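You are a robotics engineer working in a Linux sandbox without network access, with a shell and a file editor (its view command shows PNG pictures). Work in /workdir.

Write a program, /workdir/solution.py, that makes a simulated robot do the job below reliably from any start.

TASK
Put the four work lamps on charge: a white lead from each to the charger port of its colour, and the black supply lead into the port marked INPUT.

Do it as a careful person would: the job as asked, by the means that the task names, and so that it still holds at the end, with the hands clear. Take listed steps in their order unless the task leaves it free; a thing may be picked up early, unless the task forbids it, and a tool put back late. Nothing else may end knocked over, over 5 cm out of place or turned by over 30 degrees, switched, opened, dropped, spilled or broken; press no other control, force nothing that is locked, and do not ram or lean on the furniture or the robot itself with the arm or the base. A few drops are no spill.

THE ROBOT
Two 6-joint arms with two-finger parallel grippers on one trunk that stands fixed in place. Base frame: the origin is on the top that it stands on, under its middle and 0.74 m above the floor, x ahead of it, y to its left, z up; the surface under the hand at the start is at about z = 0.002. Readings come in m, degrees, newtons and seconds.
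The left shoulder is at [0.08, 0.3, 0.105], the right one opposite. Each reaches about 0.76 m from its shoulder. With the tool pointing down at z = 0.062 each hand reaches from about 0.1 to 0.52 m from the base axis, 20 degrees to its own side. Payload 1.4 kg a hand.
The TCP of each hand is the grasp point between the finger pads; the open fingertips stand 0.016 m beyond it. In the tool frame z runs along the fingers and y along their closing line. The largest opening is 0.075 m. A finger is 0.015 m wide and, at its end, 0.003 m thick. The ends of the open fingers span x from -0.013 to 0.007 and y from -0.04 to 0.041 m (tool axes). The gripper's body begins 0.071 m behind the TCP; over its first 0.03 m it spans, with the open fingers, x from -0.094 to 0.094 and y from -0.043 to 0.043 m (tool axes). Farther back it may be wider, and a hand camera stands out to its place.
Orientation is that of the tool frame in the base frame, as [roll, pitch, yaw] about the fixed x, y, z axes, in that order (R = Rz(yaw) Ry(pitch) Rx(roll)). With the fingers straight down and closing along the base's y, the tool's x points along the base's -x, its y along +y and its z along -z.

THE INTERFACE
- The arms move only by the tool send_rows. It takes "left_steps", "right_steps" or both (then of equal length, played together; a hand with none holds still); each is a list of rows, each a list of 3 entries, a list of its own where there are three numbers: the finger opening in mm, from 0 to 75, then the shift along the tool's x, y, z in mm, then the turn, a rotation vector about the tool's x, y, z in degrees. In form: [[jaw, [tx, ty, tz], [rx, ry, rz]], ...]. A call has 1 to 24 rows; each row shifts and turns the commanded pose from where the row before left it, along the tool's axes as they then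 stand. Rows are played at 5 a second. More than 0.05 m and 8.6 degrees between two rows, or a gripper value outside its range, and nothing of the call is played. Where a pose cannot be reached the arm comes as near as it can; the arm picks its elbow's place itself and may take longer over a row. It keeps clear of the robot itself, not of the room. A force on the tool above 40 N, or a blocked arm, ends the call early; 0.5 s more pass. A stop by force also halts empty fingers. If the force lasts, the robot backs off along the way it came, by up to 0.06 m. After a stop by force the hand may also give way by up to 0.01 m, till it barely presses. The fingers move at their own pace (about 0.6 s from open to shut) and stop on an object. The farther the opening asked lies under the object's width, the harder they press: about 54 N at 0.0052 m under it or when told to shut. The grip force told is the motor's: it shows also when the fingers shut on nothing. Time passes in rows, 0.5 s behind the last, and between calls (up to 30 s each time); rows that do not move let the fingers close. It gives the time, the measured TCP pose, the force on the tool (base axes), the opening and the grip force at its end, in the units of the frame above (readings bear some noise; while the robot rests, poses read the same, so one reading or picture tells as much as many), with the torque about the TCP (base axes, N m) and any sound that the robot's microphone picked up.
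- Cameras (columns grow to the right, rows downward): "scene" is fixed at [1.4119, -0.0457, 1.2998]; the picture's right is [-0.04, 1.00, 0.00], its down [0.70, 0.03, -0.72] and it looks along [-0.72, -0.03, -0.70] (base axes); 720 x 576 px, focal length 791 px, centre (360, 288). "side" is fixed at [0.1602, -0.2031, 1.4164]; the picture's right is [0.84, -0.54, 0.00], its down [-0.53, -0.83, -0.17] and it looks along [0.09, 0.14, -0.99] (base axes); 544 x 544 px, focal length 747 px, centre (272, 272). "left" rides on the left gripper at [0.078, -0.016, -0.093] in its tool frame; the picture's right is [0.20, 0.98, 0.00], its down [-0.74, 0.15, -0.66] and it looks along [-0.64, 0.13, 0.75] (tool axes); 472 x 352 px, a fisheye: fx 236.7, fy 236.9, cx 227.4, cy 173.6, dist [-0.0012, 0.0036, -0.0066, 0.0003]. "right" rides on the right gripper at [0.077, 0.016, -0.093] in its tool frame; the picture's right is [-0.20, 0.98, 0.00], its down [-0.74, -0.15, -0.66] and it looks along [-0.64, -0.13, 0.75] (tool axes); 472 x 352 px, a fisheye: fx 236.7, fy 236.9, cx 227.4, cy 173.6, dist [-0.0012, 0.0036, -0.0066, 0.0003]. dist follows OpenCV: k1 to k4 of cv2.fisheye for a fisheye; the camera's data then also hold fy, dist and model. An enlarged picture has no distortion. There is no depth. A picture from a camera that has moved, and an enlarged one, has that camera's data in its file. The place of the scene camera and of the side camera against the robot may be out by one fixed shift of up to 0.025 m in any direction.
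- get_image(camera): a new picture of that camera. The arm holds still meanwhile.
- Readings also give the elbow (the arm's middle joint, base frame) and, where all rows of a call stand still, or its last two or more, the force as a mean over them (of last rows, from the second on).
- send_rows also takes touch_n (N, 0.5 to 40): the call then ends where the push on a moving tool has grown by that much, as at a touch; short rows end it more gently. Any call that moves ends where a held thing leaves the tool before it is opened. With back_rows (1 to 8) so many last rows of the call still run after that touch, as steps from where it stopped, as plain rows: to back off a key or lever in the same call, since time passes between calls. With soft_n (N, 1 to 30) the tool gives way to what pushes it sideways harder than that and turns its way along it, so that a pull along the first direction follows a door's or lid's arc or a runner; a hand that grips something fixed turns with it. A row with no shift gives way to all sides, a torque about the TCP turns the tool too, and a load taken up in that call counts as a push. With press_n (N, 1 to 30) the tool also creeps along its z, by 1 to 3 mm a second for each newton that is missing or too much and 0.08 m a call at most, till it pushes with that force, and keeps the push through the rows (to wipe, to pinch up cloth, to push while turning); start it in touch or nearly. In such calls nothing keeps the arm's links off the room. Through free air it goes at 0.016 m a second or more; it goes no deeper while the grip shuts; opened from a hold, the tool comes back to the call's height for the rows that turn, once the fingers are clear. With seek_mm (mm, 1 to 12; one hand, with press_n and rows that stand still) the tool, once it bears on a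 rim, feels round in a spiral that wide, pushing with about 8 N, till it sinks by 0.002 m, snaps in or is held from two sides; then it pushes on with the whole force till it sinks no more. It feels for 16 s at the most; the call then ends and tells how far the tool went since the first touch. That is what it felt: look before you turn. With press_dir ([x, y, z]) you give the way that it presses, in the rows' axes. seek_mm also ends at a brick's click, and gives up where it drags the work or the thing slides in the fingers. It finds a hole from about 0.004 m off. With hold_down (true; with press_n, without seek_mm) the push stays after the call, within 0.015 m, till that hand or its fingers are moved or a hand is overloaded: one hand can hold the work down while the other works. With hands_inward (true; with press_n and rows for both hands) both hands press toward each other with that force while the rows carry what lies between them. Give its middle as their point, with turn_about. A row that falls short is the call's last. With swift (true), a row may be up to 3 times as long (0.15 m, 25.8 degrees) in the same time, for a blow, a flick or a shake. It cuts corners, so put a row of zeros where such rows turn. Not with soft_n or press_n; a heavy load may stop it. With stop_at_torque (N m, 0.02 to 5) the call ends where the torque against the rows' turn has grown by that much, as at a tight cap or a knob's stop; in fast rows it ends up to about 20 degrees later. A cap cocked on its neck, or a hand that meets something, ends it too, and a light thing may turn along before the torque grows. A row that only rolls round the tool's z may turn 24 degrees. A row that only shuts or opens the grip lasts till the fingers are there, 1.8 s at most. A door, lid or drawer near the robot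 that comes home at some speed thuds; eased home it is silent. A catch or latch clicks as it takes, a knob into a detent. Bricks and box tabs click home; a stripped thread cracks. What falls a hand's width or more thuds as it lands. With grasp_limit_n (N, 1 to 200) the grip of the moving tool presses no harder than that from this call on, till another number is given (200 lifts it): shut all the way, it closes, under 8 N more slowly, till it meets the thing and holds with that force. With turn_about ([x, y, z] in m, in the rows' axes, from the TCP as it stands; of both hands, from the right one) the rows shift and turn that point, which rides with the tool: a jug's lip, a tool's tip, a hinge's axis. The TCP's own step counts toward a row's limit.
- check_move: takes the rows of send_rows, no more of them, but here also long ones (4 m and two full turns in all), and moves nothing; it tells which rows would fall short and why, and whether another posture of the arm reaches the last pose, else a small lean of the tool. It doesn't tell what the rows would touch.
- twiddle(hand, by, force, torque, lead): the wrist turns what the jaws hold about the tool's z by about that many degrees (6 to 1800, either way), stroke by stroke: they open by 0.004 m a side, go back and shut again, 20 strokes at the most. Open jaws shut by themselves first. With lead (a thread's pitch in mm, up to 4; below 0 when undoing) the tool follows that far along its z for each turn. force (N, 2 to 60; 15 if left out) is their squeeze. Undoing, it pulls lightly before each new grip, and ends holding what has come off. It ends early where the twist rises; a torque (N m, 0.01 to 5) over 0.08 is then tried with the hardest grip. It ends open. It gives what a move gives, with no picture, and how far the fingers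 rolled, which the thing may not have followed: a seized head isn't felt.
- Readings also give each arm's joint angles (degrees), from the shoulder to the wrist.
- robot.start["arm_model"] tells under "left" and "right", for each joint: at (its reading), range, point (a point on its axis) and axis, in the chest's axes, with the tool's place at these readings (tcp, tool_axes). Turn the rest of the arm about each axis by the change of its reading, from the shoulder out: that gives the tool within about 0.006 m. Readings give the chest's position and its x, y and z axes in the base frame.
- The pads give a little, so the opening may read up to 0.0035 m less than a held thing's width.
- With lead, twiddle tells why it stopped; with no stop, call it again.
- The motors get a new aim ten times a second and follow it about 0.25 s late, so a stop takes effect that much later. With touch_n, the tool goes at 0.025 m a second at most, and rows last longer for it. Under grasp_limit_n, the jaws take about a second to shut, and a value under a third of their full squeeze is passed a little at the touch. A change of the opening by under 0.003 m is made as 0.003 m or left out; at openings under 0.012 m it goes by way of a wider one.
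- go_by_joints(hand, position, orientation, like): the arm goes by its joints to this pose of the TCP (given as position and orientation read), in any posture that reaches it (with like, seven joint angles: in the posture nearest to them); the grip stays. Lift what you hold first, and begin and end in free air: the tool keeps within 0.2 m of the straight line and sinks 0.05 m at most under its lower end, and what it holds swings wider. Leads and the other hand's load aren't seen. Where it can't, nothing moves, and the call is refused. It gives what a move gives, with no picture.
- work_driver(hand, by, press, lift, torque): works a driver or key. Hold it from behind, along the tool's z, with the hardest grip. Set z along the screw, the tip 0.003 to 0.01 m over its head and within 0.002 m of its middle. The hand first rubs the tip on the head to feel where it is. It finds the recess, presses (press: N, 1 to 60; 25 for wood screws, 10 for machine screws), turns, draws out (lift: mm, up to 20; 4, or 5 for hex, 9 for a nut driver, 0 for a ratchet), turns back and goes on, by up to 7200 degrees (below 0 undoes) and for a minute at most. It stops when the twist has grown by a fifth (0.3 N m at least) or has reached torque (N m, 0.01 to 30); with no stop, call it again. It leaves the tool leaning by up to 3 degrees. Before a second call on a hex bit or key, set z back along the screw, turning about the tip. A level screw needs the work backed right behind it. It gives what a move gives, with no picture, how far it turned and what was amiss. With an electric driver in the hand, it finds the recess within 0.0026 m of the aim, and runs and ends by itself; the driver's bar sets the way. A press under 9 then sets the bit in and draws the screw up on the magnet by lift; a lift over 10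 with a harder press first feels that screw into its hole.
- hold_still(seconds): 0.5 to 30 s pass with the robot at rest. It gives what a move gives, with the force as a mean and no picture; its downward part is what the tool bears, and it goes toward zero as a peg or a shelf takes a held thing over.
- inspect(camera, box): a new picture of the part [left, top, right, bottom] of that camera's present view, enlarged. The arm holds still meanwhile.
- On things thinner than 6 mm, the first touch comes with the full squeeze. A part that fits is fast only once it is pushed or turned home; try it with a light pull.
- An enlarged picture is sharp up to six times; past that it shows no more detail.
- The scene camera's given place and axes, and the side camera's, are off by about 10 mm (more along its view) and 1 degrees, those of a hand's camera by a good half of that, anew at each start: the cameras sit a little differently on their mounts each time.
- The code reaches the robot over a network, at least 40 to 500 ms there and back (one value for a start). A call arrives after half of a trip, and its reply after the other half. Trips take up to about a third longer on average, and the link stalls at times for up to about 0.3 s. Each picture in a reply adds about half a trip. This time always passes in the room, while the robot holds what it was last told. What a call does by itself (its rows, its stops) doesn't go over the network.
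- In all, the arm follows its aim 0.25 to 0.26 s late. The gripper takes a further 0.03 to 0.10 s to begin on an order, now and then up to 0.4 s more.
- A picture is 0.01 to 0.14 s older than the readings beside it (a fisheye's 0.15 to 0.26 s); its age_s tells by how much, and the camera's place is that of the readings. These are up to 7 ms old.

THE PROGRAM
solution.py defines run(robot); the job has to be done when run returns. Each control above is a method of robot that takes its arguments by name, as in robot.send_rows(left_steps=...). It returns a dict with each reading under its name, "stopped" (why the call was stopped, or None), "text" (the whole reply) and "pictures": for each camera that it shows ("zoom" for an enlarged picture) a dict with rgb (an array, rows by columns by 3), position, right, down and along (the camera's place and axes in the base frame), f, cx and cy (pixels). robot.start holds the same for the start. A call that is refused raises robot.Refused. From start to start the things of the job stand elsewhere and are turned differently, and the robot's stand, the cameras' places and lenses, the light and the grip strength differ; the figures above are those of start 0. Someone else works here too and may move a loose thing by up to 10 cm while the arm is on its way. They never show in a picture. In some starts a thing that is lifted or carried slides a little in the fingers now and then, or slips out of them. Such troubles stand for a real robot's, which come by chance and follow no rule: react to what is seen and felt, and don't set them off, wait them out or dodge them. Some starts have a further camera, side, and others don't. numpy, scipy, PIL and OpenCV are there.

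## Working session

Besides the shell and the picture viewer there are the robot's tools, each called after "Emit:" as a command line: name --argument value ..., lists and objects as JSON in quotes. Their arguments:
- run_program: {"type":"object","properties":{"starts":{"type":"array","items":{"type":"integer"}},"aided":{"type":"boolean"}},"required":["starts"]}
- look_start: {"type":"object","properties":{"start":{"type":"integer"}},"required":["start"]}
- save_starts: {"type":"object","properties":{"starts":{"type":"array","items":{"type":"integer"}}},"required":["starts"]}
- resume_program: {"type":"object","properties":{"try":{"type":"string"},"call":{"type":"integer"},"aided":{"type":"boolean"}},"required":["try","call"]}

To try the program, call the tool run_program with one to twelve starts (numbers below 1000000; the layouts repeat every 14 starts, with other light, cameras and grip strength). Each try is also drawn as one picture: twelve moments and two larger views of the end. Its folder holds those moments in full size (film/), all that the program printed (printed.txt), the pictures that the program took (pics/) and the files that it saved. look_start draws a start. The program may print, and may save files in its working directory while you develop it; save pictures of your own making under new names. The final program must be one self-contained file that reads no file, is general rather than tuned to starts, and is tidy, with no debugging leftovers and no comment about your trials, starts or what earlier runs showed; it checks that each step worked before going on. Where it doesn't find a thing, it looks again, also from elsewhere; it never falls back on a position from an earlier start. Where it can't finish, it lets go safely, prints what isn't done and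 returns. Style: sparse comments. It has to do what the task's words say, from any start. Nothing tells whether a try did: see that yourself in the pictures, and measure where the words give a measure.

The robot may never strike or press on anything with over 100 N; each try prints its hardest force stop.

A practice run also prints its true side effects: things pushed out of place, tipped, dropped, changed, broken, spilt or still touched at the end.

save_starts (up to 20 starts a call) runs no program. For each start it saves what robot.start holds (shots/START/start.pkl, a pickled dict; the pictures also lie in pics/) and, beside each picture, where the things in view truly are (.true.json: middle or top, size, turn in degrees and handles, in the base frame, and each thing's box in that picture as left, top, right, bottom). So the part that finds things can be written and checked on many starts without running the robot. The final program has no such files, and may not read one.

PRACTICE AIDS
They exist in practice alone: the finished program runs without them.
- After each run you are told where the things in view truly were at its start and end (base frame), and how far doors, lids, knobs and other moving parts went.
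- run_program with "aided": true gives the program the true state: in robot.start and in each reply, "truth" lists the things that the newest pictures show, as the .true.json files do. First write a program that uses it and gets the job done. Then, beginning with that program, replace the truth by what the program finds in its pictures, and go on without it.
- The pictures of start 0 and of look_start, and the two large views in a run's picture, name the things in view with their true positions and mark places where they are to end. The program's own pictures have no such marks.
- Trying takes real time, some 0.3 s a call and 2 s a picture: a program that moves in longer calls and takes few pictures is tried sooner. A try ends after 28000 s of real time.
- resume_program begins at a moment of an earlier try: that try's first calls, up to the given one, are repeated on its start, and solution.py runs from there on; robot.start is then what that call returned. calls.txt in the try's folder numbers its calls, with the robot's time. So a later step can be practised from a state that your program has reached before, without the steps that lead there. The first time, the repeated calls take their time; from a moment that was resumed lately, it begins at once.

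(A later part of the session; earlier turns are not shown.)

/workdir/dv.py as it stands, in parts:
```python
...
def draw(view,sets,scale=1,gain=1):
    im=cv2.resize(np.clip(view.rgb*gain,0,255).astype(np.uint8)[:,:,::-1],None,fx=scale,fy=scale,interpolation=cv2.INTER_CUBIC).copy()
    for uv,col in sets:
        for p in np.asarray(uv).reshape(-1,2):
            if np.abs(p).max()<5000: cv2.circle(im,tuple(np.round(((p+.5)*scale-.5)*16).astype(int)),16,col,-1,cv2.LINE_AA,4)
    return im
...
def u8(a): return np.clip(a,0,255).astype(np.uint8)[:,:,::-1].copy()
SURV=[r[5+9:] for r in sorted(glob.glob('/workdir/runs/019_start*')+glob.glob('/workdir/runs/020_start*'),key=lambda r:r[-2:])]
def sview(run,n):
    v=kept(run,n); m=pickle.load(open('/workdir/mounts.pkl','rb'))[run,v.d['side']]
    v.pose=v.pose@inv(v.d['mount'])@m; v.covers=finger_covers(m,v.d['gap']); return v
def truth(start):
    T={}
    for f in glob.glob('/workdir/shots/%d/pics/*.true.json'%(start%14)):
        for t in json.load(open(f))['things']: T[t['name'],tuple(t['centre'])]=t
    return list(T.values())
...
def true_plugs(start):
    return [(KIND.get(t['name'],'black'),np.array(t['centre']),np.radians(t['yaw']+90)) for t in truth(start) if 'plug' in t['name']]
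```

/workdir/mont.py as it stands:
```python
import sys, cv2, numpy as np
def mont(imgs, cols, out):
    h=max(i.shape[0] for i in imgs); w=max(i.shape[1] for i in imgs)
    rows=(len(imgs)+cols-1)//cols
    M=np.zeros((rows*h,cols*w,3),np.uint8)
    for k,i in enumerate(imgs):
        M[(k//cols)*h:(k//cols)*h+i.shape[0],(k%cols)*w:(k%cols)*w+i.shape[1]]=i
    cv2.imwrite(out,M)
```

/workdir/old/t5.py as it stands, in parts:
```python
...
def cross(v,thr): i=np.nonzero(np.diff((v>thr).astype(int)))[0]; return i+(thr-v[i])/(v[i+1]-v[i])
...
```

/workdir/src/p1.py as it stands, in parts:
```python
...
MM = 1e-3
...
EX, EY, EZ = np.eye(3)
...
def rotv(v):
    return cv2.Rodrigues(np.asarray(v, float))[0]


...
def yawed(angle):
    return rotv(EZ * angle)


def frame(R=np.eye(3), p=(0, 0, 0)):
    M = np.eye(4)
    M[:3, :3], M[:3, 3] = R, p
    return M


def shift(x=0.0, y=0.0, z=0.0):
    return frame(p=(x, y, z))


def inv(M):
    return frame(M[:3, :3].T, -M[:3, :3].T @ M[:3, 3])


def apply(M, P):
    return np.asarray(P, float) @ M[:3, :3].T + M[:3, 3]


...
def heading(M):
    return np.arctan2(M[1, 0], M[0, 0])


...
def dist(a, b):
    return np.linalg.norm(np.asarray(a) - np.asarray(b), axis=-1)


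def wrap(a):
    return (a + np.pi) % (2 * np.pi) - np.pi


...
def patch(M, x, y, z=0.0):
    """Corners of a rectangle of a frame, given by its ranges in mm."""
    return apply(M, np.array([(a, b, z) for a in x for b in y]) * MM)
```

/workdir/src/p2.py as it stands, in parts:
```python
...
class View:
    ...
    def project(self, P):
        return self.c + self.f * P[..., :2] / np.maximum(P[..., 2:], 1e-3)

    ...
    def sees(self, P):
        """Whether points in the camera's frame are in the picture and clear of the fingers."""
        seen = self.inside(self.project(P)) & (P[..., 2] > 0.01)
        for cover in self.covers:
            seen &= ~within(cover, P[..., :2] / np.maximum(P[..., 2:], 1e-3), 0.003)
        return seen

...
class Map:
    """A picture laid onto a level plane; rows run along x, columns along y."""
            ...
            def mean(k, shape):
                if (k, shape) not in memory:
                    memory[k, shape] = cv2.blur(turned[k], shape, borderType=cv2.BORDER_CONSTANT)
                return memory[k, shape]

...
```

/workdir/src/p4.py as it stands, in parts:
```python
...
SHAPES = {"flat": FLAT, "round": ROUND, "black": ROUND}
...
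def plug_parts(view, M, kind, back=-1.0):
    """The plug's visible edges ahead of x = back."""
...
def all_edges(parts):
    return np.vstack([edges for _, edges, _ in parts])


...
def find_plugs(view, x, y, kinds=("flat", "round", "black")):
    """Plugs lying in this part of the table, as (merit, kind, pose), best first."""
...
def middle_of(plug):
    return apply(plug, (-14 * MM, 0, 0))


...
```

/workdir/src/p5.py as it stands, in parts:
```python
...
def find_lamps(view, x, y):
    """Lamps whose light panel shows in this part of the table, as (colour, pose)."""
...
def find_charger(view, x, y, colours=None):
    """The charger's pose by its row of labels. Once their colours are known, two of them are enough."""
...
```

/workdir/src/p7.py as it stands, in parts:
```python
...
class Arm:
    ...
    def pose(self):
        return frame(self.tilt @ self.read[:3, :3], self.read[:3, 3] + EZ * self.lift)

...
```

View /workdir/v/a.png

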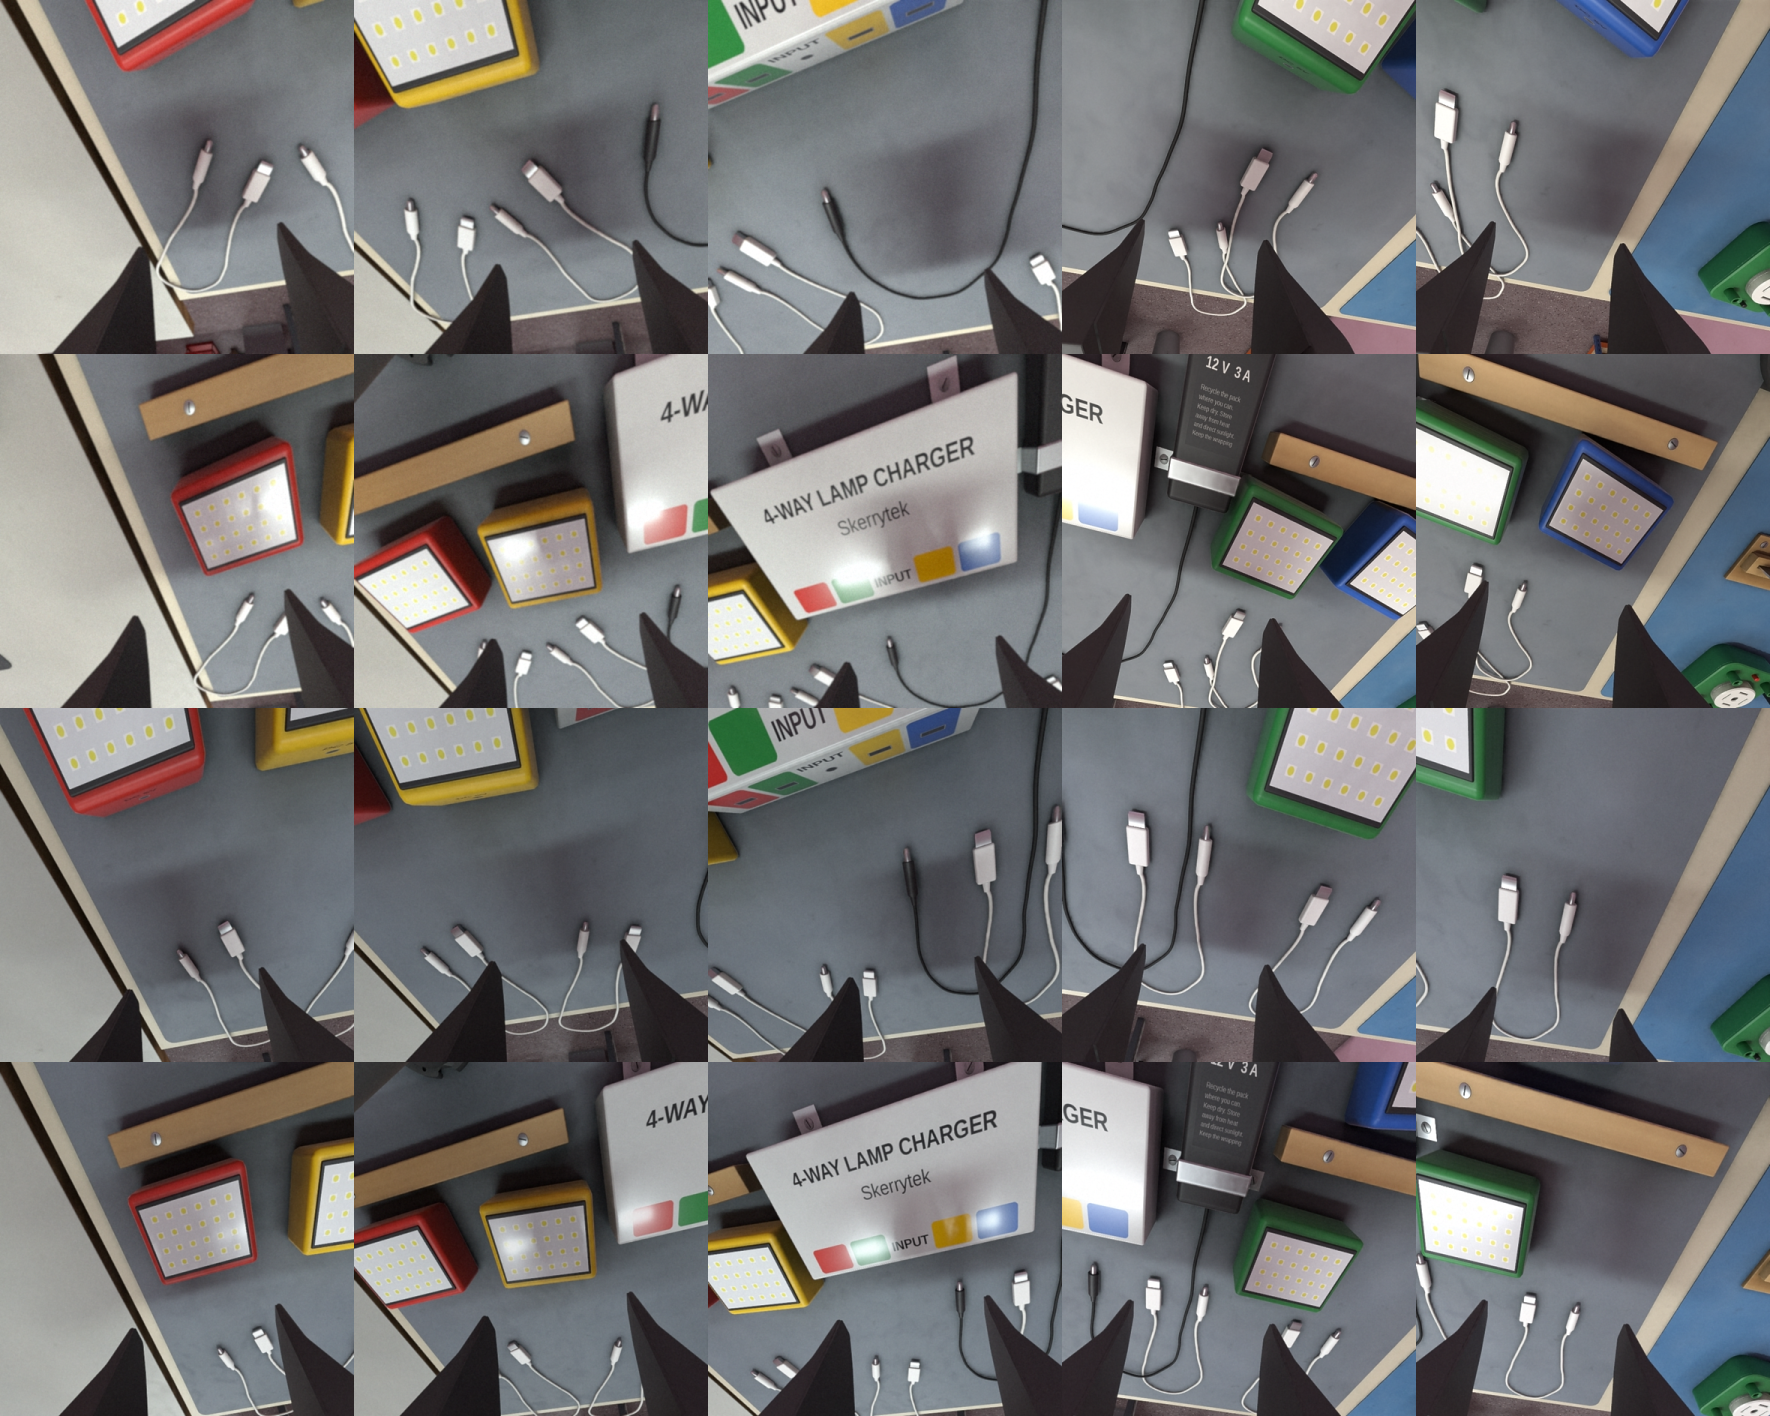

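```bash
cd /workdir && cat > t27.py <<'EOF'
from dv import *
from multiprocessing import Pool
cv2.setNumThreads(1)
def job(a):
    run,n=a; v=sview(run,n); c=v.pose[:3,3]; t=time.time()
    F=find_plugs(v,(max(0.17,c[0]-0.01),min(0.5,c[0]+0.27)),(c[1]-0.2,c[1]+0.2))
    return run,n,F,time.time()-t
if __name__=='__main__':
    R=Pool(2).map(job,[(r,n) for r in SURV for n in(7,13,15,25,27,11,29)])
    pickle.dump(R,open('fp.pkl','wb'))
EOF
cat > t28.py <<'EOF'
from dv import *
R=pickle.load(open('fp.pkl','rb')); bad=[]; good=[]; miss=[]
def crop(v,M,txt,kind=None):
    P=apply(inv(v.pose),middle_of(M)); uv=v.project(P); s=v.f/np.linalg.norm(P)*0.05
    im=draw(v,[(v.project(apply(inv(v.pose)@M,all_edges(plug_parts(v,inv(v.pose)@M,kind))[::3,:3])),(0,255,0))] if kind else [],2)
    im=cv2.resize(cv2.getRectSubPix(im,(int(4*s),int(4*s)),tuple(map(float,2*uv))),(150,150),interpolation=cv2.INTER_AREA); cv2.putText(im,txt,(2,12),0,.4,(0,255,255),1); return im
for run,n,F,t in R:
    v=sview(run,n); T=true_plugs(int(run[-2:])); hit=set()
    for m,k,M in F:
        d=[dist(apply(M,(-.0135,0,0))[:2],c[:2]) for _,c,_ in T]; i=int(np.argmin(d))
        ok=d[i]<0.028 and T[i][0]==k and abs(wrap(heading(M)-T[i][2]))<0.3
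        if ok: hit.add(i); good.append((m,k,d[i]))
        else: bad.append((m,crop(v,M,'%s/%d %s %.2f'%(run[-2:],n,k,m),k)))
    for i,(k,c,a) in enumerate(T):
        M=frame(yawed(a),c)@shift(.0135); P=apply(inv(v.pose),patch(M,(-45,22),(-20,20)))
        if i not in hit and v.sees(P).all() and v.sees(apply(inv(v.pose),c)) and c[0]-v.pose[0,3]<0.24 and abs(c[1]-v.pose[1,3])<.17: miss.append(crop(v,M,'MISS %s/%d %s'%(run[-2:],n,k)))
print('good',len(good),'bad',len(bad),'miss',len(miss),'time',np.mean([r[3] for r in R]))
for k in SHAPES: print(k,np.percentile([g[0] for g in good if g[1]==k],[0,5,25,50,95]),np.percentile([g[2] for g in good if g[1]==k],[50,95,100])*1000)
print(np.array(sorted([b[0] for b in bad])[::-1][:40]))
mont([b[1] for b in sorted(bad,key=lambda b:-b[0])[:30]]+miss[:30],10,'v/a.png')
EOF
time python t27.py && python t28.py; python - <<'EOF'
from dv import *
for s in range(14):
    T=true_plugs(s); o=[]
    for k,c,a in T:
        if k=='flat':
            L=sorted([(dist(c,c2),c2,a2) for k2,c2,a2 in T if k2=='round'],key=lambda x:x[0])[:2]
            o.append(' '.join('%4.0f,%4.0f,%3.0f'%(*apply(inv(frame(yawed(a),c)),c2)[:2]*1000,np.degrees(wrap(a2-a))) for d,c2,a2 in L if d<0.075))
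    print(s,' | '.join(o))
EOF
```

```text
good 290 bad 383 miss 8 time 3.346878341266087
flat [1.   1.34 1.53 1.69 1.92] [ 7.56 17.06 23.58]
round [0.66 1.06 1.32 1.51 1.78] [ 7.7  17.3  27.37]
black [0.57 0.77 1.22 1.36 1.53] [ 7.85 18.03 24.92]
[1.7  1.7  1.65 1.6  1.59 1.59 1.51 1.48 1.48 1.47 1.46 1.42 1.42 1.4  1.39 1.39 1.36 1.36 1.35 1.29 1.22 1.2  1.17 1.17 1.12 1.1  1.08 1.08 1.06 1.05 1.05 1.04 1.04 1.04 1.02 1.02 1.02 1.01 1.
 1.  ]
0    0,  53,  0 |    1,  54,  0 |    1, -54,  0 |    0, -54,  0
1    1,  54,  0    1, -61, -5 |    1,  54,  0 |   -0, -54,  0 |    0, -54,  0
2    0,  54,  0 |    0,  54,  0 |    1, -54,  0 |    0, -54,  0
3    0,  54,  0   -1, -59, -4 |    1,  53,  0 |    0, -54,  0 |   -1, -54,  0
4    6,  51,  7 |   -1,  53,  3 |    0, -54,  0 |    0, -54,  0
5   -0,  54,  0 |    0,  54,  0 |    0, -54,  0 |   -0, -54,  0
6    1,  54, -2 |    5,  53,  5 |    1, -54,  0 |    0, -54,  0
7   -3,  53,  5 |  -28,  53, 11 |    1, -53,  0 |   -0, -54,  0
8   -0,  55,  0 |    1,  55,  0 |    0, -54,  0 |    0, -54,  0
9    0,  54,  0 |    1,  54,  0 |   -0, -54,  0 |    0, -54,  0
10   34, -40, 64    0,  53,  0 |    1,  54,  0 |   -0, -53,  0 |    1, -54,  0
11    0,  54,  0 |    0,  54,  0 |    0, -54,  0 |    0, -54,  0
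12    0,  54,  0 |    0,  54,  0 |    1, -54,  0 |   -0, -55,  0
13    0,  54,  0 |    0,  54,  0 |    0, -55,  0 |   -1, -55,  0
real	2m51.445s
user	5m20.868s
sys	0m2.417s
```

View /workdir/v/a.png

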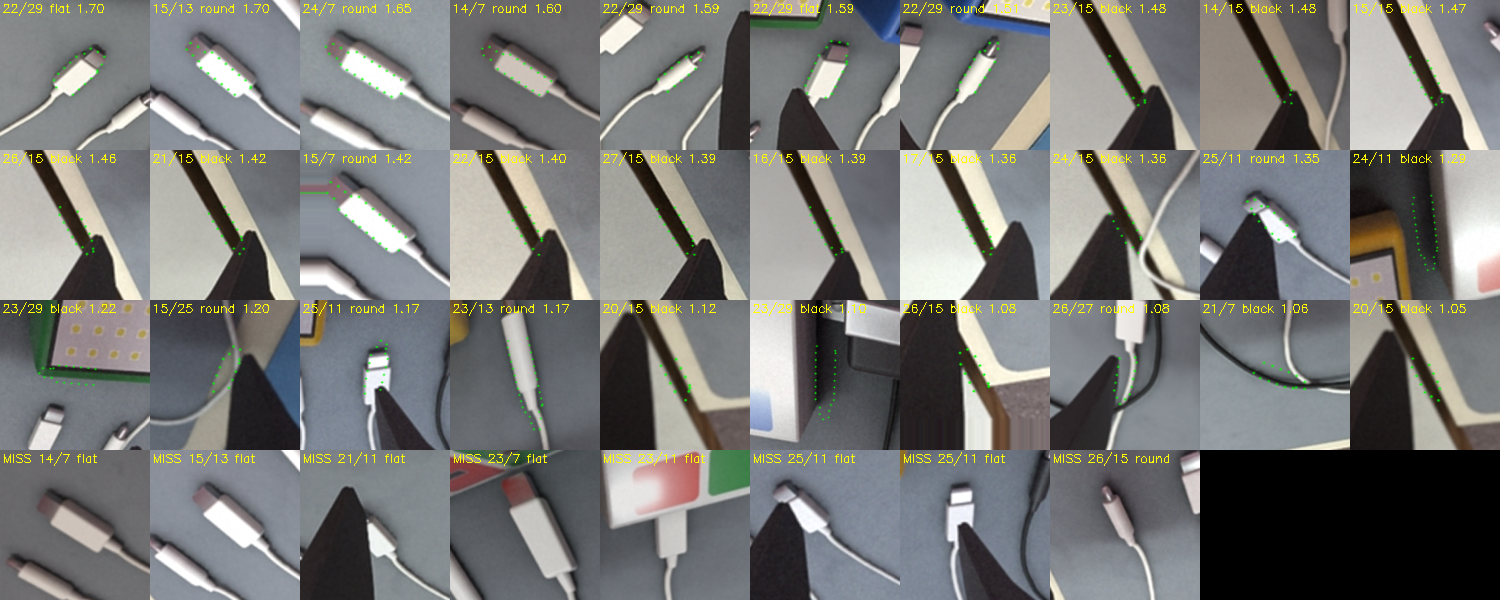

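```bash
cd /workdir && cat > t29.py <<'EOF'
from dv import *
ims=[]
for s in range(14):
    run=SURV[s]; im=np.zeros((450,820,3),np.float32); w=np.zeros((450,820),np.float32)-1e9
    for n in (7,9,11,13,15,17,25,27,29,31,33):
        v=sview(run,n); m=Map(v,(0.08,0.5295),(-0.5,0.3195),0.004,MM)
        q=-dist(m.points[...,:2],v.pose[:2,3]+[0.06,0])*np.where(m.seen,1,1e9)
        k=(q>w)&m.seen; im[k]=m.rgb[k]; w[k]=q[k]
    im=u8(im); cv2.putText(im,str(s),(5,440),0,1.2,(0,255,0),3)
    ims.append(cv2.resize(im,None,fx=.72,fy=.72,interpolation=cv2.INTER_AREA))
mont(ims,3,'v/a.png')
EOF
python t29.py
```

```text
(no output)
```

View /workdir/v/a.png

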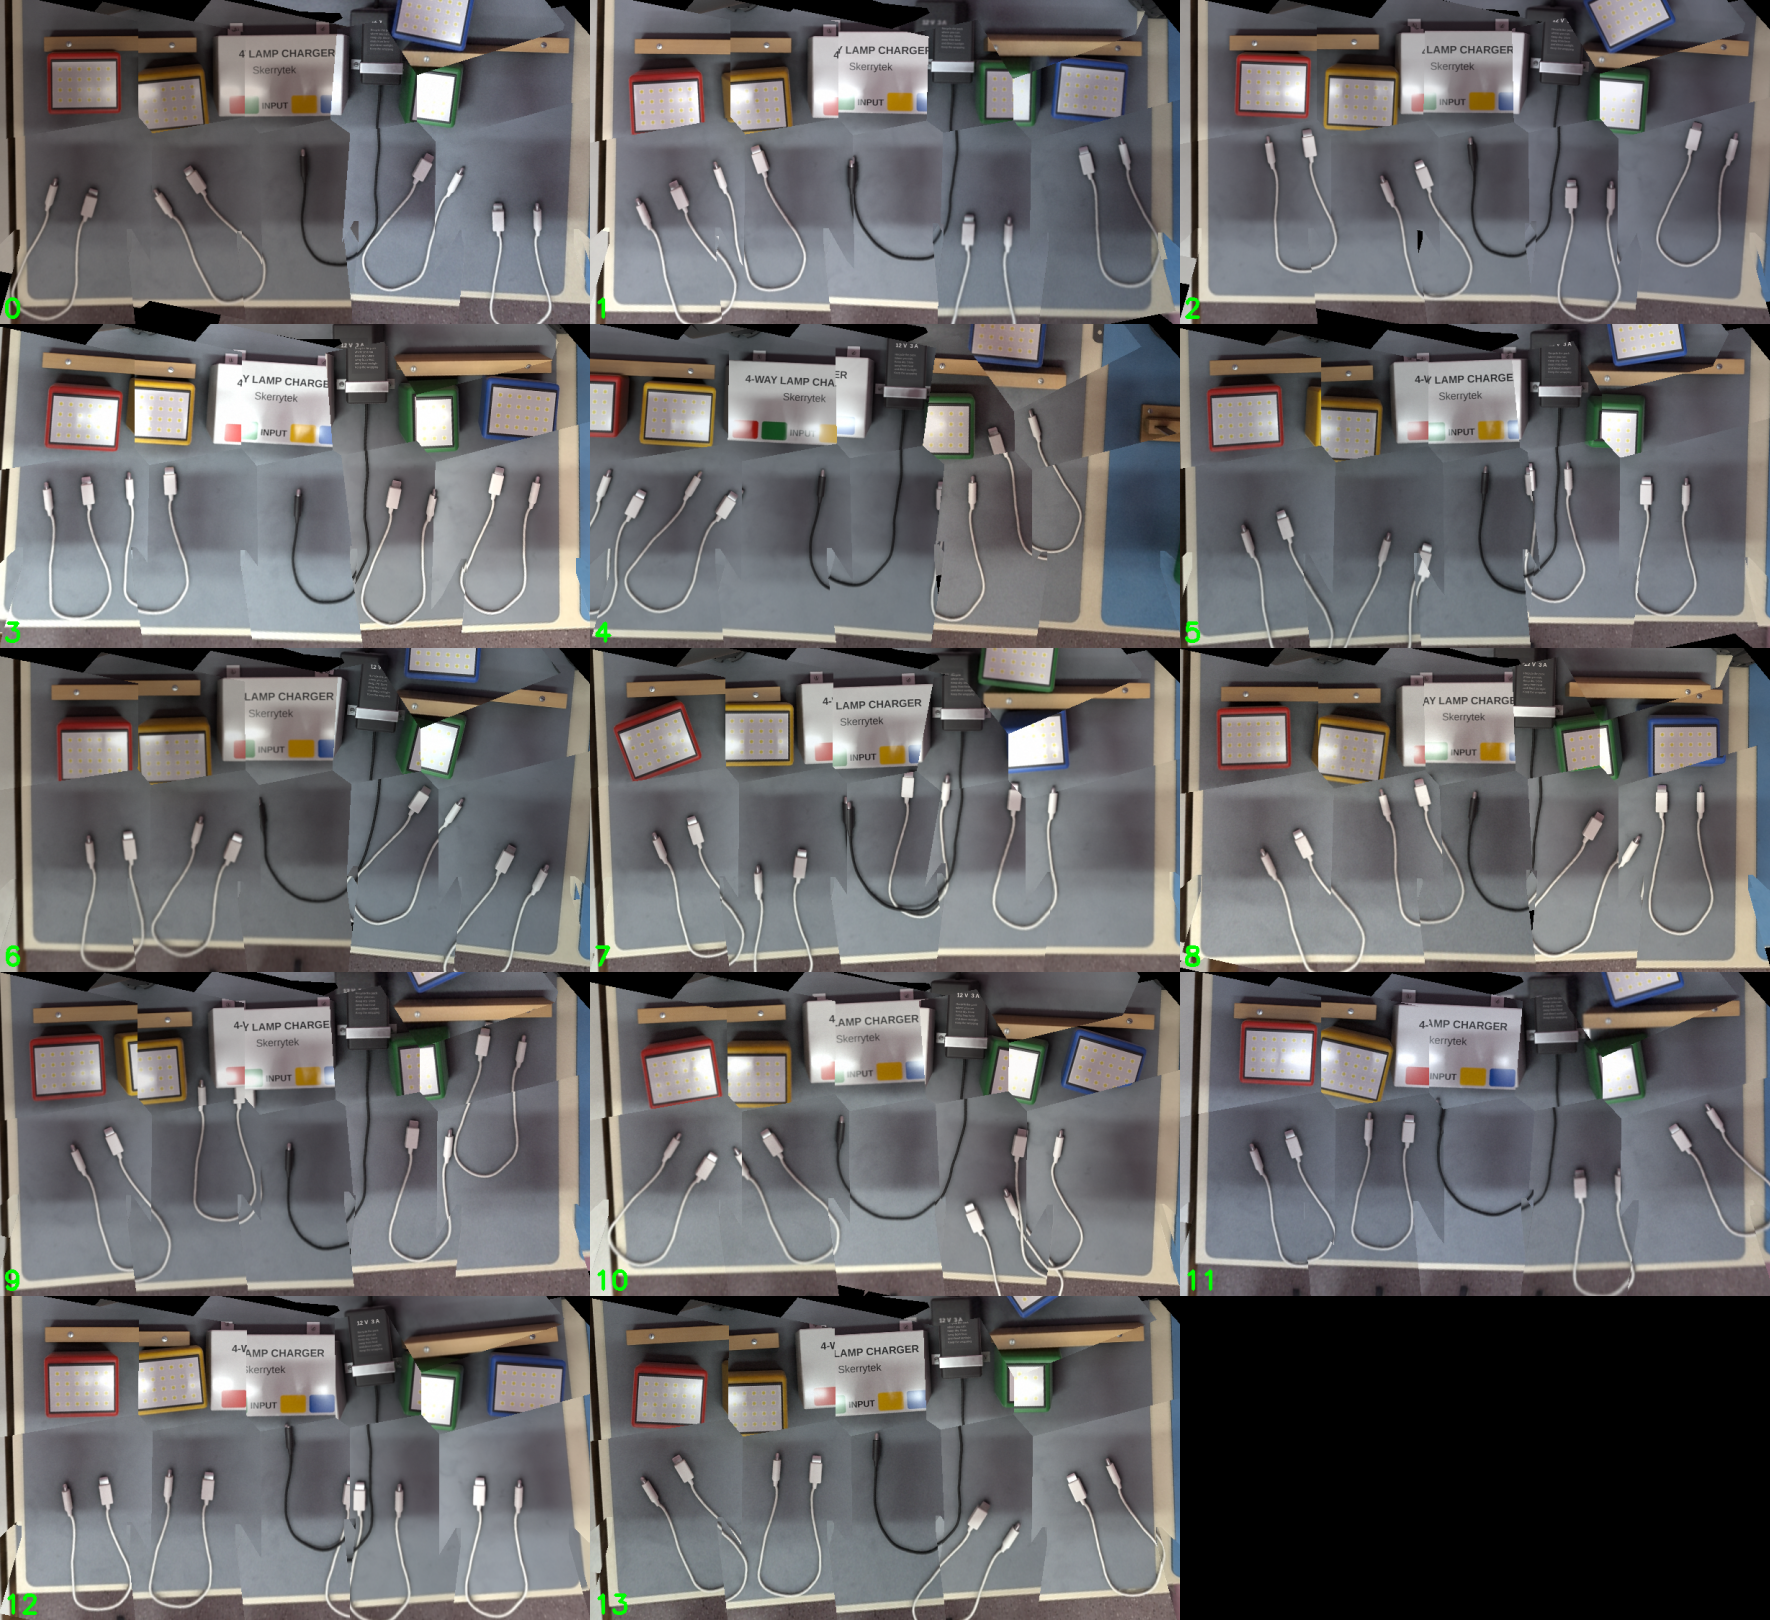

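```bash
cd /workdir && cat > t30.py <<'EOF'
from dv import *
from multiprocessing import Pool
cv2.setNumThreads(1)
def job(a):
    run,n=a; v=sview(run,n); c=v.pose[:3,3]; t=time.time()
    x,y=(max(0.0,c[0]-0.06),min(0.33,c[0]+0.2)),(c[1]-0.2,c[1]+0.2)
    if n==33: x,y=(0,0.28),(-0.08,0.25)
    L=find_lamps(v,x,y); C=find_charger(v,x,y,['red','green','yellow','blue'])[0] if n in(7,9,11,29) else None
    if C is not None: L.append(('charger',C))
    return run,n,L,v.d['q'],v.d['read'],time.time()-t
if __name__=='__main__':
    R=Pool(2).map(job,[(r,n) for r in SURV for n in(7,9,11,13,15,17,25,27,29,31,33)])
    pickle.dump(R,open('fl.pkl','wb'))
    print(np.mean([r[-1] for r in R]))
    for run in SURV:
        tr={t['name'].split()[0]:t for t in truth(int(run[-2:])) if 'lamp' in t['name']}
        print(run[-2:],' '.join('%s:%s'%(n,''.join(k[0] for k,M in L)) for r,n,L,*_ in R if r==run))
        if run[-2:] not in('14','20','22','24'): continue
        for r,n,L,q,read,_ in R:
            if r==run:
                for k,M in L:
                    w=np.cross(M[:3,2],EZ); R0=rotv(w); p=R0@(M[:3,3]-read[:3,3])+read[:3,3]
                    print('   ',n,k[:3],'j1 %3.0f'%np.degrees(q[0]),'tilt',np.degrees(w[:2]),'in j1',np.degrees(yawed(-q[0])@w)[:2],'p',np.round(p*1000),'hd %.1f'%np.degrees(heading(M)))
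EOF
time python t30.py
```

```text
0.3139513142697223
14 7: 9:yc 11:ry 13:y 15: 17:r 25: 27: 29:g 31: 33:bg
    9 yel j1  44 tilt [-0.78 -0.16] in j1 [-0.67  0.43] p [ 208. -257.   55.] hd 5.8
    9 cha j1  44 tilt [-0.7  -0.35] in j1 [-0.75  0.24] p [ 207. -113.   55.] hd 0.8
    11 red j1  14 tilt [-0.27 -0.09] in j1 [-0.28 -0.02] p [ 187. -380.   54.] hd 0.6
    11 yel j1  14 tilt [-0.06 -0.14] in j1 [-0.09 -0.12] p [ 207. -259.   54.] hd 5.5
    13 yel j1  13 tilt [0.43 0.1 ] in j1 [0.44 0.01] p [ 206. -260.   53.] hd 5.5
    17 red j1 -26 tilt [ 0.72 -0.44] in j1 [ 0.84 -0.08] p [ 185. -382.   54.] hd 0.6
    29 gre j1  53 tilt [-1.37 -0.9 ] in j1 [-1.54  0.55] p [205.  94.  55.] hd -7.5
    33 blu j1  73 tilt [-1.57 -0.1 ] in j1 [-0.54  1.48] p [ 93. 103.  56.] hd -10.9
    33 gre j1  73 tilt [-1.67 -0.11] in j1 [-0.58  1.57] p [207.  91.  56.] hd -7.6
15 7: 9:yc 11:ry 13:y 15: 17:r 25: 27: 29:gb 31:bg 33:gb
16 7: 9:yc 11:yrc 13:y 15: 17:r 25: 27:g 29:g 31:g 33:bg
17 7: 9:yc 11:yrc 13: 15: 17:r 25: 27: 29:g 31:gb 33:bg
18 7: 9:gc 11:yc 13: 15: 17:yr 25: 27: 29:g 31: 33:bg
19 7: 9:yc 11:ryc 13: 15: 17:r 25: 27:g 29:gc 31:g 33:bg
20 7: 9:yc 11:y 13: 15: 17:r 25: 27:g 29:g 31:g 33:bg
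    9 yel j1  44 tilt [-1.02 -2.76] in j1 [-2.66 -1.26] p [ 217. -260.   56.] hd 2.6
    9 cha j1  44 tilt [-1.19 -2.69] in j1 [-2.73 -1.09] p [ 206. -117.   56.] hd 0.4
    11 yel j1  14 tilt [-1.78 -2.02] in j1 [-2.21 -1.54] p [ 216. -258.   55.] hd 2.5
    17 red j1 -26 tilt [-1.75 -0.59] in j1 [-1.32 -1.3 ] p [ 211. -375.   54.] hd 1.2
    27 gre j1  38 tilt [-0.2  -1.16] in j1 [-0.88 -0.79] p [209. 107.  52.] hd -12.4
    29 gre j1  53 tilt [0.1  0.67] in j1 [0.59 0.32] p [209.  96.  56.] hd -13.9
    31 gre j1  33 tilt [-0.54  0.47] in j1 [-0.2   0.69] p [197.  98.  55.] hd -13.7
    33 blu j1  73 tilt [0.89 0.79] in j1 [ 1.02 -0.62] p [ 79. 119.  58.] hd -4.4
    33 gre j1  73 tilt [0.44 0.39] in j1 [ 0.51 -0.3 ] p [210.  83.  57.] hd -13.9
21 7: 9:yc 11:ryc 13: 15: 17:r 25: 27: 29:b 31:b 33:gb
22 7: 9:yc 11:ryc 13:y 15: 17:r 25: 27:g 29:gb 31:bg 33:gb
    9 yel j1  45 tilt [-2.1   1.52] in j1 [-0.43  2.56] p [ 203. -255.   54.] hd -7.7
    9 cha j1  45 tilt [-1.53  1.3 ] in j1 [-0.17  2.  ] p [ 205. -104.   53.] hd 0.0
    11 red j1  13 tilt [-0.61  2.08] in j1 [-0.12  2.16] p [ 193. -383.   53.] hd 1.6
    11 yel j1  13 tilt [-0.4   2.22] in j1 [0.11 2.25] p [ 206. -260.   53.] hd -7.7
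    11 cha j1  13 tilt [-0.64  1.53] in j1 [-0.28  1.64] p [ 208. -111.   52.] hd 0.3
    13 yel j1  13 tilt [0.05 2.16] in j1 [0.52 2.1 ] p [ 205. -261.   52.] hd -7.9
    17 red j1 -25 tilt [1.78 1.78] in j1 [0.84 2.38] p [ 191. -391.   54.] hd 1.3
    27 gre j1  39 tilt [3.46 1.99] in j1 [ 3.94 -0.61] p [208.  82.  54.] hd 7.1
    29 gre j1  53 tilt [4.07 1.  ] in j1 [ 3.25 -2.64] p [205.  73.  55.] hd 7.1
    29 blu j1  53 tilt [4.22 1.  ] in j1 [ 3.33 -2.77] p [201. 193.  56.] hd -0.1
    31 blu j1  33 tilt [2.94 2.46] in j1 [3.8  0.48] p [201. 198.  54.] hd -0.0
    31 gre j1  33 tilt [3.02 2.37] in j1 [3.82 0.36] p [205.  78.  55.] hd 7.2
    33 gre j1  73 tilt [ 4.16 -0.54] in j1 [ 0.69 -4.14] p [199.  65.  55.] hd 7.0
    33 blu j1  73 tilt [ 4.43 -0.45] in j1 [ 0.84 -4.38] p [195. 185.  55.] hd -0.3
23 7: 9:c 11:ryc 13: 15: 17:r 25: 27: 29:g 31:g 33:bg
24 7: 9:c 11:yr 13: 15: 17:r 25: 27: 29:gb 31:bg 33:g
    9 cha j1  44 tilt [-0.52 -2.12] in j1 [-1.85 -1.16] p [ 208. -118.   54.] hd 3.0
    11 yel j1  14 tilt [-0.97 -1.83] in j1 [-1.38 -1.54] p [ 214. -267.   54.] hd 0.4
    11 red j1  14 tilt [ 6.8  -0.98] in j1 [ 6.36 -2.58] p [ 214. -366.   39.] hd 8.4
    17 red j1 -26 tilt [-1.24 -1.03] in j1 [-0.68 -1.46] p [ 210. -378.   53.] hd 9.6
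    29 gre j1  53 tilt [-0.2   0.55] in j1 [0.32 0.49] p [207.  86.  55.] hd -11.0
    29 blu j1  53 tilt [-0.27  1.79] in j1 [1.26 1.29] p [201. 189.  55.] hd -16.1
    31 blu j1  32 tilt [-0.83  0.16] in j1 [-0.62  0.58] p [199. 200.  54.] hd -16.0
    31 gre j1  32 tilt [-0.85  0.29] in j1 [-0.56  0.7 ] p [201.  87.  54.] hd -11.0
    33 gre j1  74 tilt [-0.02  0.48] in j1 [0.46 0.15] p [208.  79.  56.] hd -11.2
25 7: 9:yc 11:ryc 13: 15: 17:r 25: 27: 29:g 31:g 33:bg
26 7: 9:yc 11:yrc 13: 15: 17:r 25: 27: 29:gc 31:bg 33:g
27 7: 9:yc 11:yrc 13:y 15: 17:r 25: 27: 29:g 31:g 33:bg
real	0m26.049s
user	0m49.667s
sys	0m0.695s
```

```bash
cd /workdir && ls runs | tr '\n' ' '; for r in runs/016_start* runs/017_start0* runs/018*; do echo; echo $r; grep -v "^   \." $r/log.txt | grep -E " (in|push|heard|stopped|pre|down|heldfree|rel) " | sed -E 's/ site.*//; s/ +/ /g; s/ F \[/ F[/' | cut -c1-110 | head -48; done 2>/dev/null | head -150
```

```text
002_start2 003_start2 004_start2 005_start2 006_start2 007_start1 007_start12 007_start8 008_start11 008_start12 008_start3 009_start10 009_start2 009_start7 010_start2 011_start2 012_start2 013_start2 014_start2 015_start1 015_start2 015_start3 016_start1 016_start3 016_start6 017_start2 018_start6 019_start14 019_start18 020_start15 020_start16 020_start17 020_start19 020_start20 020_start21 020_start22 020_start23 020_start24 020_start25 020_start26 020_start27 
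runs/016_start1
 28.4 19 pre [-0.5 0.75 0.41 19.27 0.38 28.42] 6.63 0.94
 30.8 21 down [-0.78 0.63 0.34 17.76 -0.64 10.38] 0.938 [-0.8 0.3 0.9]
 34.3 24 heldfree round [-0.2 0.19 0.14 17.73 0.09 10.6 ] 0.905 tip [26.78 0.11 10.57]
 37.2 26 rel [ 0.13 -0.06 0.64 -29.04 -1.08 0.19]
 37.2 27 heldfree round [-0.29 0.31 0.01 17.69 0.01 10.67] 0.94 tip [26.74 0.01 10.62]
 40.0 29 rel [ 0.16 -0.13 0.07 -14.9 0.55 -1.62]
 42.0 31 rel [-0.33 -0.05 -0.08 -6.56 -0.9 -0.32]
 43.9 33 rel [-0.23 0.1 -0.04 -2.63 -0.86 -0.4 ]
 46.2 35 in [ 0.18 1.18 0.5 1.1 -0.21 -0.58]
 47.9 37 push 4 cam [-0.07 0.61 0.51 2.5 -0.23 -0.48] F[-1.2 2.9 -2.9]
 49.7 39 push 7 cam [-0.1 0.25 0.48 3.53 -0.23 -0.46] F[ 2.9 2. -2.4]
 51.4 41 push 10 cam [-0.21 -0.03 0.28 4.56 -0.21 -0.44] F[ 7.5 1.9 -3.3]
 53.2 44 push 12 cam [-0.26 -0.23 0.21 5.15 -0.22 -0.41] F[ 9.9 1.2 -3.6]
 55.2 46 heard snap
 55.2 47 push 14 cam [-0.07 -1.25 0.19 9.11 -0.19 -0.15] F[12.9 -1. -3. ]
 79.6 63 pre [ 0.1 0.06 0.19 17.49 -0.67 24.51] 6.1 0.932
 81.8 65 down [-0.36 0.04 -0.2 13.26 -0.48 10.61] 0.969 [-1.4 0.7 3.2]
 85.4 68 heldfree round [-0.05 -0.08 -0.05 13.41 -0.03 10.83] 0.946 tip [22.46 -0.04 10.84]
 88.2 70 rel [ -0.13 -0.58 -0.09 -23.03 -1.91 -2.58]
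 88.2 71 heldfree round [-0.11 -0.09 -0.22 13.4 -0.06 10.86] 0.959 tip [22.45 -0.1 10.87]
 90.7 73 rel [ 0.05 -0. 0.08 -14.59 0.09 0.65]
 92.7 75 rel [ 0.02 0.12 0.14 -6.66 0.87 0.07]
 94.6 77 rel [ 0.05 0.12 0.1 -1.96 -0.24 -0.49]
 96.9 79 in [-0.09 1.69 0.26 0.81 -0.12 -0.43]
 98.6 81 push 4 cam [-0.02 0.74 0.72 2.65 -0.07 -0.39] F[ 0.6 1.4 -0.9]
 100.3 83 push 7 cam [-0.24 0.36 0.46 3.75 -0.07 -0.38] F[4.5 1.8 0. ]
 102.0 85 push 10 cam [-0.45 0.15 0.22 4.5 -0.07 -0.3 ] F[ 7.2 1.6 -1.7]
 103.9 88 push 12 cam [-0.47 -0.1 0.17 5.19 -0.09 -0.32] F[ 9.2 0.8 -3. ]
 105.8 90 heard snap
 105.8 91 push 14 cam [-0.46 -0.96 0.13 9.46 -0.06 -0.17] F[12.4 -0.7 0. ]

runs/016_start3
 25.1 19 pre [ 0.15 1.39 0.21 16. 0.24 21.47] 8.5 0.962
 26.9 21 down [-0.38 1.62 -0.2 15.6 -0.45 10.22] 0.96 [-4.1 1. 1.5]
 30.0 24 heldfree round [-0.17 1.29 -0.09 15.64 0.08 10.36] 0.987 tip [24.69 0.07 10.16]
 32.4 26 rel [ 0.57 -0.22 1.45 -25.81 3.01 1.57]
 32.4 27 heldfree round [-0.26 1.46 -0.08 15.55 0.06 10.49] 0.974 tip [24.6 0.05 10.26]
 34.6 29 rel [ 0.02 0.21 -0.1 -16.3 -1.69 -0.19]
 36.4 31 rel [ 0.01 0.14 -0.25 -7.06 -2.21 0.55]
 38.0 33 rel [-0.06 -0. -0.03 -2.21 -0.43 -0.15]
 40.0 35 in [ 0.01 1.1 0.12 0.73 -0.15 0.17]
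 41.4 37 push 4 cam [ 0.29 -0.15 4.11 1.57 -0.2 0.27] F[ 0.3 0.7 -2.2]
 42.8 39 push 7 cam [-0.02 0.11 1.39 2.86 -0.19 0.25] F[ 6.7 -1.5 -1.2]
 44.1 41 push 10 cam [-0.07 -0.04 0.97 3.83 -0.18 0.26] F[ 9.3 0.6 -0.8]
 45.6 44 push 12 cam [-0.1 -0.13 0.91 4.23 -0.19 0.19] F[14. -1.2 0.9]
 47.1 49 push 14 z+ cam [-0.1 -0.47 0.85 4.71 -0.16 0.29] F[14.3 0.8 -6. ]
 48.6 53 push 14 y+ cam [-0.2 -0.17 0.7 4.96 -0.14 0.28] F[14.2 2. -2.8]
 50.7 57 stopped right stopped in row 3 (right hand): the arm was blocked; the commanded pose is now the measu
 50.7 58 push 14 p- cam [-0.78 -1.78 0.58 5.14 -0.13 0.22] F[ 0. 0. -0.7]
 71.8 74 pre [ 0.06 -0.13 0.01 15.22 -0.49 23.25] 7.02 0.977
 73.7 76 down [-0.37 0.08 -0.04 14.15 -0.06 10.62] 0.969 [-1.3 0.5 2.4]
 76.7 79 heldfree round [-0.13 -0.1 0.03 14.33 0.11 10.81] 0.961 tip [23.38 0.11 10.82]
 79.0 81 rel [ 0.41 -0.28 0.5 -26.49 3.15 2.01]
 79.0 82 heldfree round [-0.24 0.08 -0.05 14.33 0.08 10.8 ] 0.947 tip [23.38 0.07 10.78]
 81.2 84 rel [ 0.34 -0.56 -0.41 -14.64 -0.56 -1.39]
 83.0 86 rel [-0.01 0. -0.31 -7.72 -1.06 -0.01]
 84.6 88 rel [-0.16 -0.13 0.29 0.07 -0.18 0.56]
 86.3 90 in [ 0.09 1.27 -0.03 0.66 -0.2 0.56]
 87.7 92 push 4 cam [ 0.31 0.24 2.91 1.92 -0.2 0.57] F[-0.5 -1.5 -2.6]
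 89.1 94 push 7 cam [ 0.3 -0.04 1.89 2.68 -0.25 0.65] F[ 8.3 0.1 -2.3]
 90.5 96 push 10 cam [ 0.32 -0.22 1.25 3.38 -0.23 0.63] F[10.9 -0.9 -2.1]
 91.9 99 push 12 cam [ 0.35 -0.13 1.13 4.06 -0.22 0.63] F[14.2 0.6 -2. ]
 93.3 102 push 14 cam [ 0.33 -0.14 1.06 4.59 -0.24 0.62] F[16.9 -0.2 -3.4]
 94.7 105 push 14 cam [ 0.29 0.12 1.03 4.68 -0.21 0.65] F[15. 0. -2.5]
 96.2 108 push 14 z+ cam [ 0.15 -1.03 0.96 4.75 -0.23 0.64] F[14.4 -0.3 -5.5]
 97.6 111 push 14 z- cam [ 0.09 0.88 0.94 5.21 -0.21 0.49] F[15.5 -1. 2.1]
 99.6 113 stopped right stopped in row 3 (right hand): the arm was blocked; the commanded pose is now the meas
 99.6 114 push 14 y+ cam [ 0.09 0.86 0.87 5.28 -0.18 0.38] F[-0.6 0.7 -0.5]

runs/016_start6
 28.5 19 pre [-0.3 -0.47 -0.41 17.76 1.81 24.44] 6.43 0.985
 30.7 21 down [-0.55 -0.64 -0.14 14.16 0.05 13.83] 0.976 [-2.8 0.4 3.3]
 34.5 24 heldfree round [ 0.05 -0.52 0.24 14.43 -1.14 13.88] 0.935 tip [23.48 -1.1 13.96]
 37.6 26 rel [ -0.29 -0.47 0.08 -25.41 -1.81 -0.15]
 37.6 27 heldfree round [ 0.11 -0.66 0.07 14.28 -1.21 14.14] 0.948 tip [23.33 -1.2 14.24]
 40.2 29 rel [ -0.08 0.27 0.03 -15.35 0.59 0.96]
 42.3 31 rel [ 0.02 0.46 0.12 -8.24 -0.6 0.6 ]
 44.5 33 rel [-0.01 0.04 0.04 -3.04 -0.63 0.54]
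 46.9 35 in [ 0.31 1.48 0.92 0.67 -0.19 0.41]
 48.6 37 push 4 cam [ 0.07 0.51 0.45 1.53 -0.2 0.41] F[ 0.1 0.4 -1.9]
 50.4 39 push 7 cam [ 0.16 0.15 0.29 2.44 -0.2 0.46] F[ 5.8 -1.2 -2.4]
 52.2 41 push 10 cam [ 0.19 -0.03 0.3 3.51 -0.2 0.47] F[10.1 0.2 -3. ]
 54.1 44 push 12 cam [ 0.18 -0.05 0.26 3.99 -0.2 0.44] F[13.7 0.2 0.8]
 56.0 47 push 14 cam [ 0.16 -0.16 0.23 4.45 -0.2 0.4 ] F[15.2 1. 1.3]
 58.1 50 push 14 cam [ 0.16 -0.15 0.21 4.55 -0.18 0.42] F[16.6 1.2 0.6]
 60.1 53 push 14 z+ cam [ 0.14 -0.2 0.19 4.71 -0.19 0.42] F[15.8 -0.1 -4.9]
 62.0 56 push 14 z- cam [ 0.15 -0.2 0.17 4.86 -0.19 0.4 ] F[15. 0.2 4.7]
 64.0 59 push 14 y+ cam [ 0.15 -0.17 0.14 4.89 -0.17 0.4 ] F[17.1 2. 2.1]
 66.0 62 push 14 y- cam [ 0.13 -0.12 0.12 4.93 -0.18 0.4 ] F[15.7 -0.1 1.5]
 68.0 65 push 14 p+ cam [ 0.58 2.27 -0.26 5.11 -0.18 0.41] F[17.3 1.3 -0.2]
 69.9 68 push 14 p- cam [-0.17 -1.25 0.15 5.3 -0.19 0.41] F[11.3 -0.3 -0.6]
 71.9 71 push 14 w+ cam [ 0.17 -0.25 1.58 5.39 -0.14 0.41] F[16.8 -0.8 0.4]
 74.0 74 push 14 w- cam [ 0.18 0.01 -1.38 5.54 -0.21 0.44] F[14.6 0.7 -1.1]
 75.9 77 push 14 r+ cam [ 1.98 0.02 0.23 5.71 -0.23 0.4 ] F[17.1 -3.1 -0.9]
 77.9 80 push 14 r- cam [-1.43 0.17 -0.43 5.97 -0.17 0.41] F[11.8 3.6 -0.6]
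 79.8 83 push 14 cam [-0.78 -0.1 0.41 6.06 -0.15 0.39] F[16.3 -2.3 0.6]
 81.7 86 push 16 cam [-0.33 -0.1 0.81 6.19 -0.16 0.41] F[16.3 -1. -0.1]
 83.7 89 push 18 cam [-0.18 -0.19 0.43 6.6 -0.17 0.43] F[17.8 -1.2 -1. ]
 109.5 106 pre [-0.43 0.21 -0.17 15.58 0.83 23.21] 7.4 0.969
 111.8 108 down [-0.42 0.46 -0.17 16.42 0.52 13.42] 0.969 [ 0.3 -1.7 4.5]
 115.5 111 heldfree round [ 0.04 0.54 -0.19 16.58 -1.29 13.66] 0.864 tip [25.63 -1.32 13.58]
 118.3 113 rel [ 0.07 -0.57 -0.27 -28.74 -0.09 1.6 ]
 118.3 114 heldfree round [ 0.05 0.56 -0.16 16.46 -1.28 13.88] 0.938 tip [25.51 -1.31 13.79]
 121.2 116 rel [ -0.03 0.11 0.23 -16.99 0.14 1.49]
 123.3 118 rel [-0.03 0.36 -0.13 -8.3 0.46 0.68]
 125.6 120 rel [ 0.11 -0.04 0.21 -0.41 0.91 0.86]
 127.8 122 in [ 0.01 1.91 0.19 1.17 -0.13 0.47]
 129.5 124 push 4 cam [ 0.21 0.47 0.5 2.97 -0.11 0.47] F[-0.1 -0.3 -1.5]
 131.3 126 push 7 cam [ 0.23 0.2 0.41 3.67 -0.1 0.5 ] F[ 7.6 0.2 -1.2]
 133.1 128 push 10 cam [ 0.2 0.01 0.38 5.08 -0.1 0.49] F[10.6 1.3 -0.6]
 135.0 130 heard snap
 135.0 131 push 12 cam [ 0.19 -0.88 0.26 9.51 -0.05 0.57] F[12.6 1.5 -0.9]

runs/017_start0*

runs/018_start6
 28.5 19 pre [-0.3 -0.47 -0.41 17.76 1.81 24.44] 6.43 0.985
 30.7 21 down [-0.55 -0.64 -0.14 14.16 0.05 13.83] 0.976 [-2.8 0.4 3.3]
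 34.5 24 heldfree round [ 0.05 -0.52 0.24 14.43 -1.14 13.88] 0.935 tip [23.48 -1.1 13.96]
 37.6 26 rel [ -0.29 -0.47 0.08 -25.41 -1.81 -0.15]
 37.6 27 heldfree round [ 0.11 -0.66 0.07 14.28 -1.21 14.14] 0.948 tip [23.33 -1.2 14.24]
 40.2 29 rel [ -0.08 0.27 0.03 -15.35 0.59 0.96]
 42.3 31 rel [ 0.02 0.46 0.12 -8.24 -0.6 0.6 ]
 44.5 33 rel [-0.01 0.04 0.04 -3.04 -0.63 0.54]
 46.9 35 in [ 0.31 1.48 0.92 0.67 -0.19 0.41]
 48.6 37 push 4 cam [ 0.07 0.51 0.45 1.53 -0.2 0.41] F[ 0.1 0.4 -1.9]
 50.4 39 push 7 cam [ 0.16 0.15 0.29 2.44 -0.2 0.46] F[ 5.8 -1.2 -2.4]
 52.2 41 push 10 cam [ 0.19 -0.03 0.3 3.51 -0.2 0.47] F[10.1 0.2 -3. ]
 54.1 44 push 12 cam [ 0.18 -0.05 0.26 3.99 -0.2 0.44] F[13.7 0.2 0.8]
 56.0 47 push 14 cam [ 0.16 -0.16 0.23 4.45 -0.2 0.4 ] F[15.2 1. 1.3]
 58.1 50 push 14 cam [ 0.16 -0.15 0.21 4.55 -0.18 0.42] F[16.6 1.2 0.6]
 67.0 53 push 12 cam [ 0.12 -0.12 0.13 4.75 -0.18 0.43] F[11.9 1.5 0.8]
 69.5 56 push 12 R- cam [-18.87 -0.21 -0.61 5.68 0.11 0.45] F[10.7 3.7 1.4]
 72.0 59 push 12 R0 cam [-0.89 -0.26 0.55 6.81 -0.15 0.45] F[13.5 -2.7 -0.3]
 74.7 62 push 12 R- cam [-19.04 -0.21 -0.31 7.92 0.11 0.4 ] F[10.2 4.3 2.2]
 77.2 64 heard snap
 77.2 65 push 12 R0 cam [-0.59 0.16 0.55 9. -0.13 0.45] F[14.3 -4.2 -1.2]
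```

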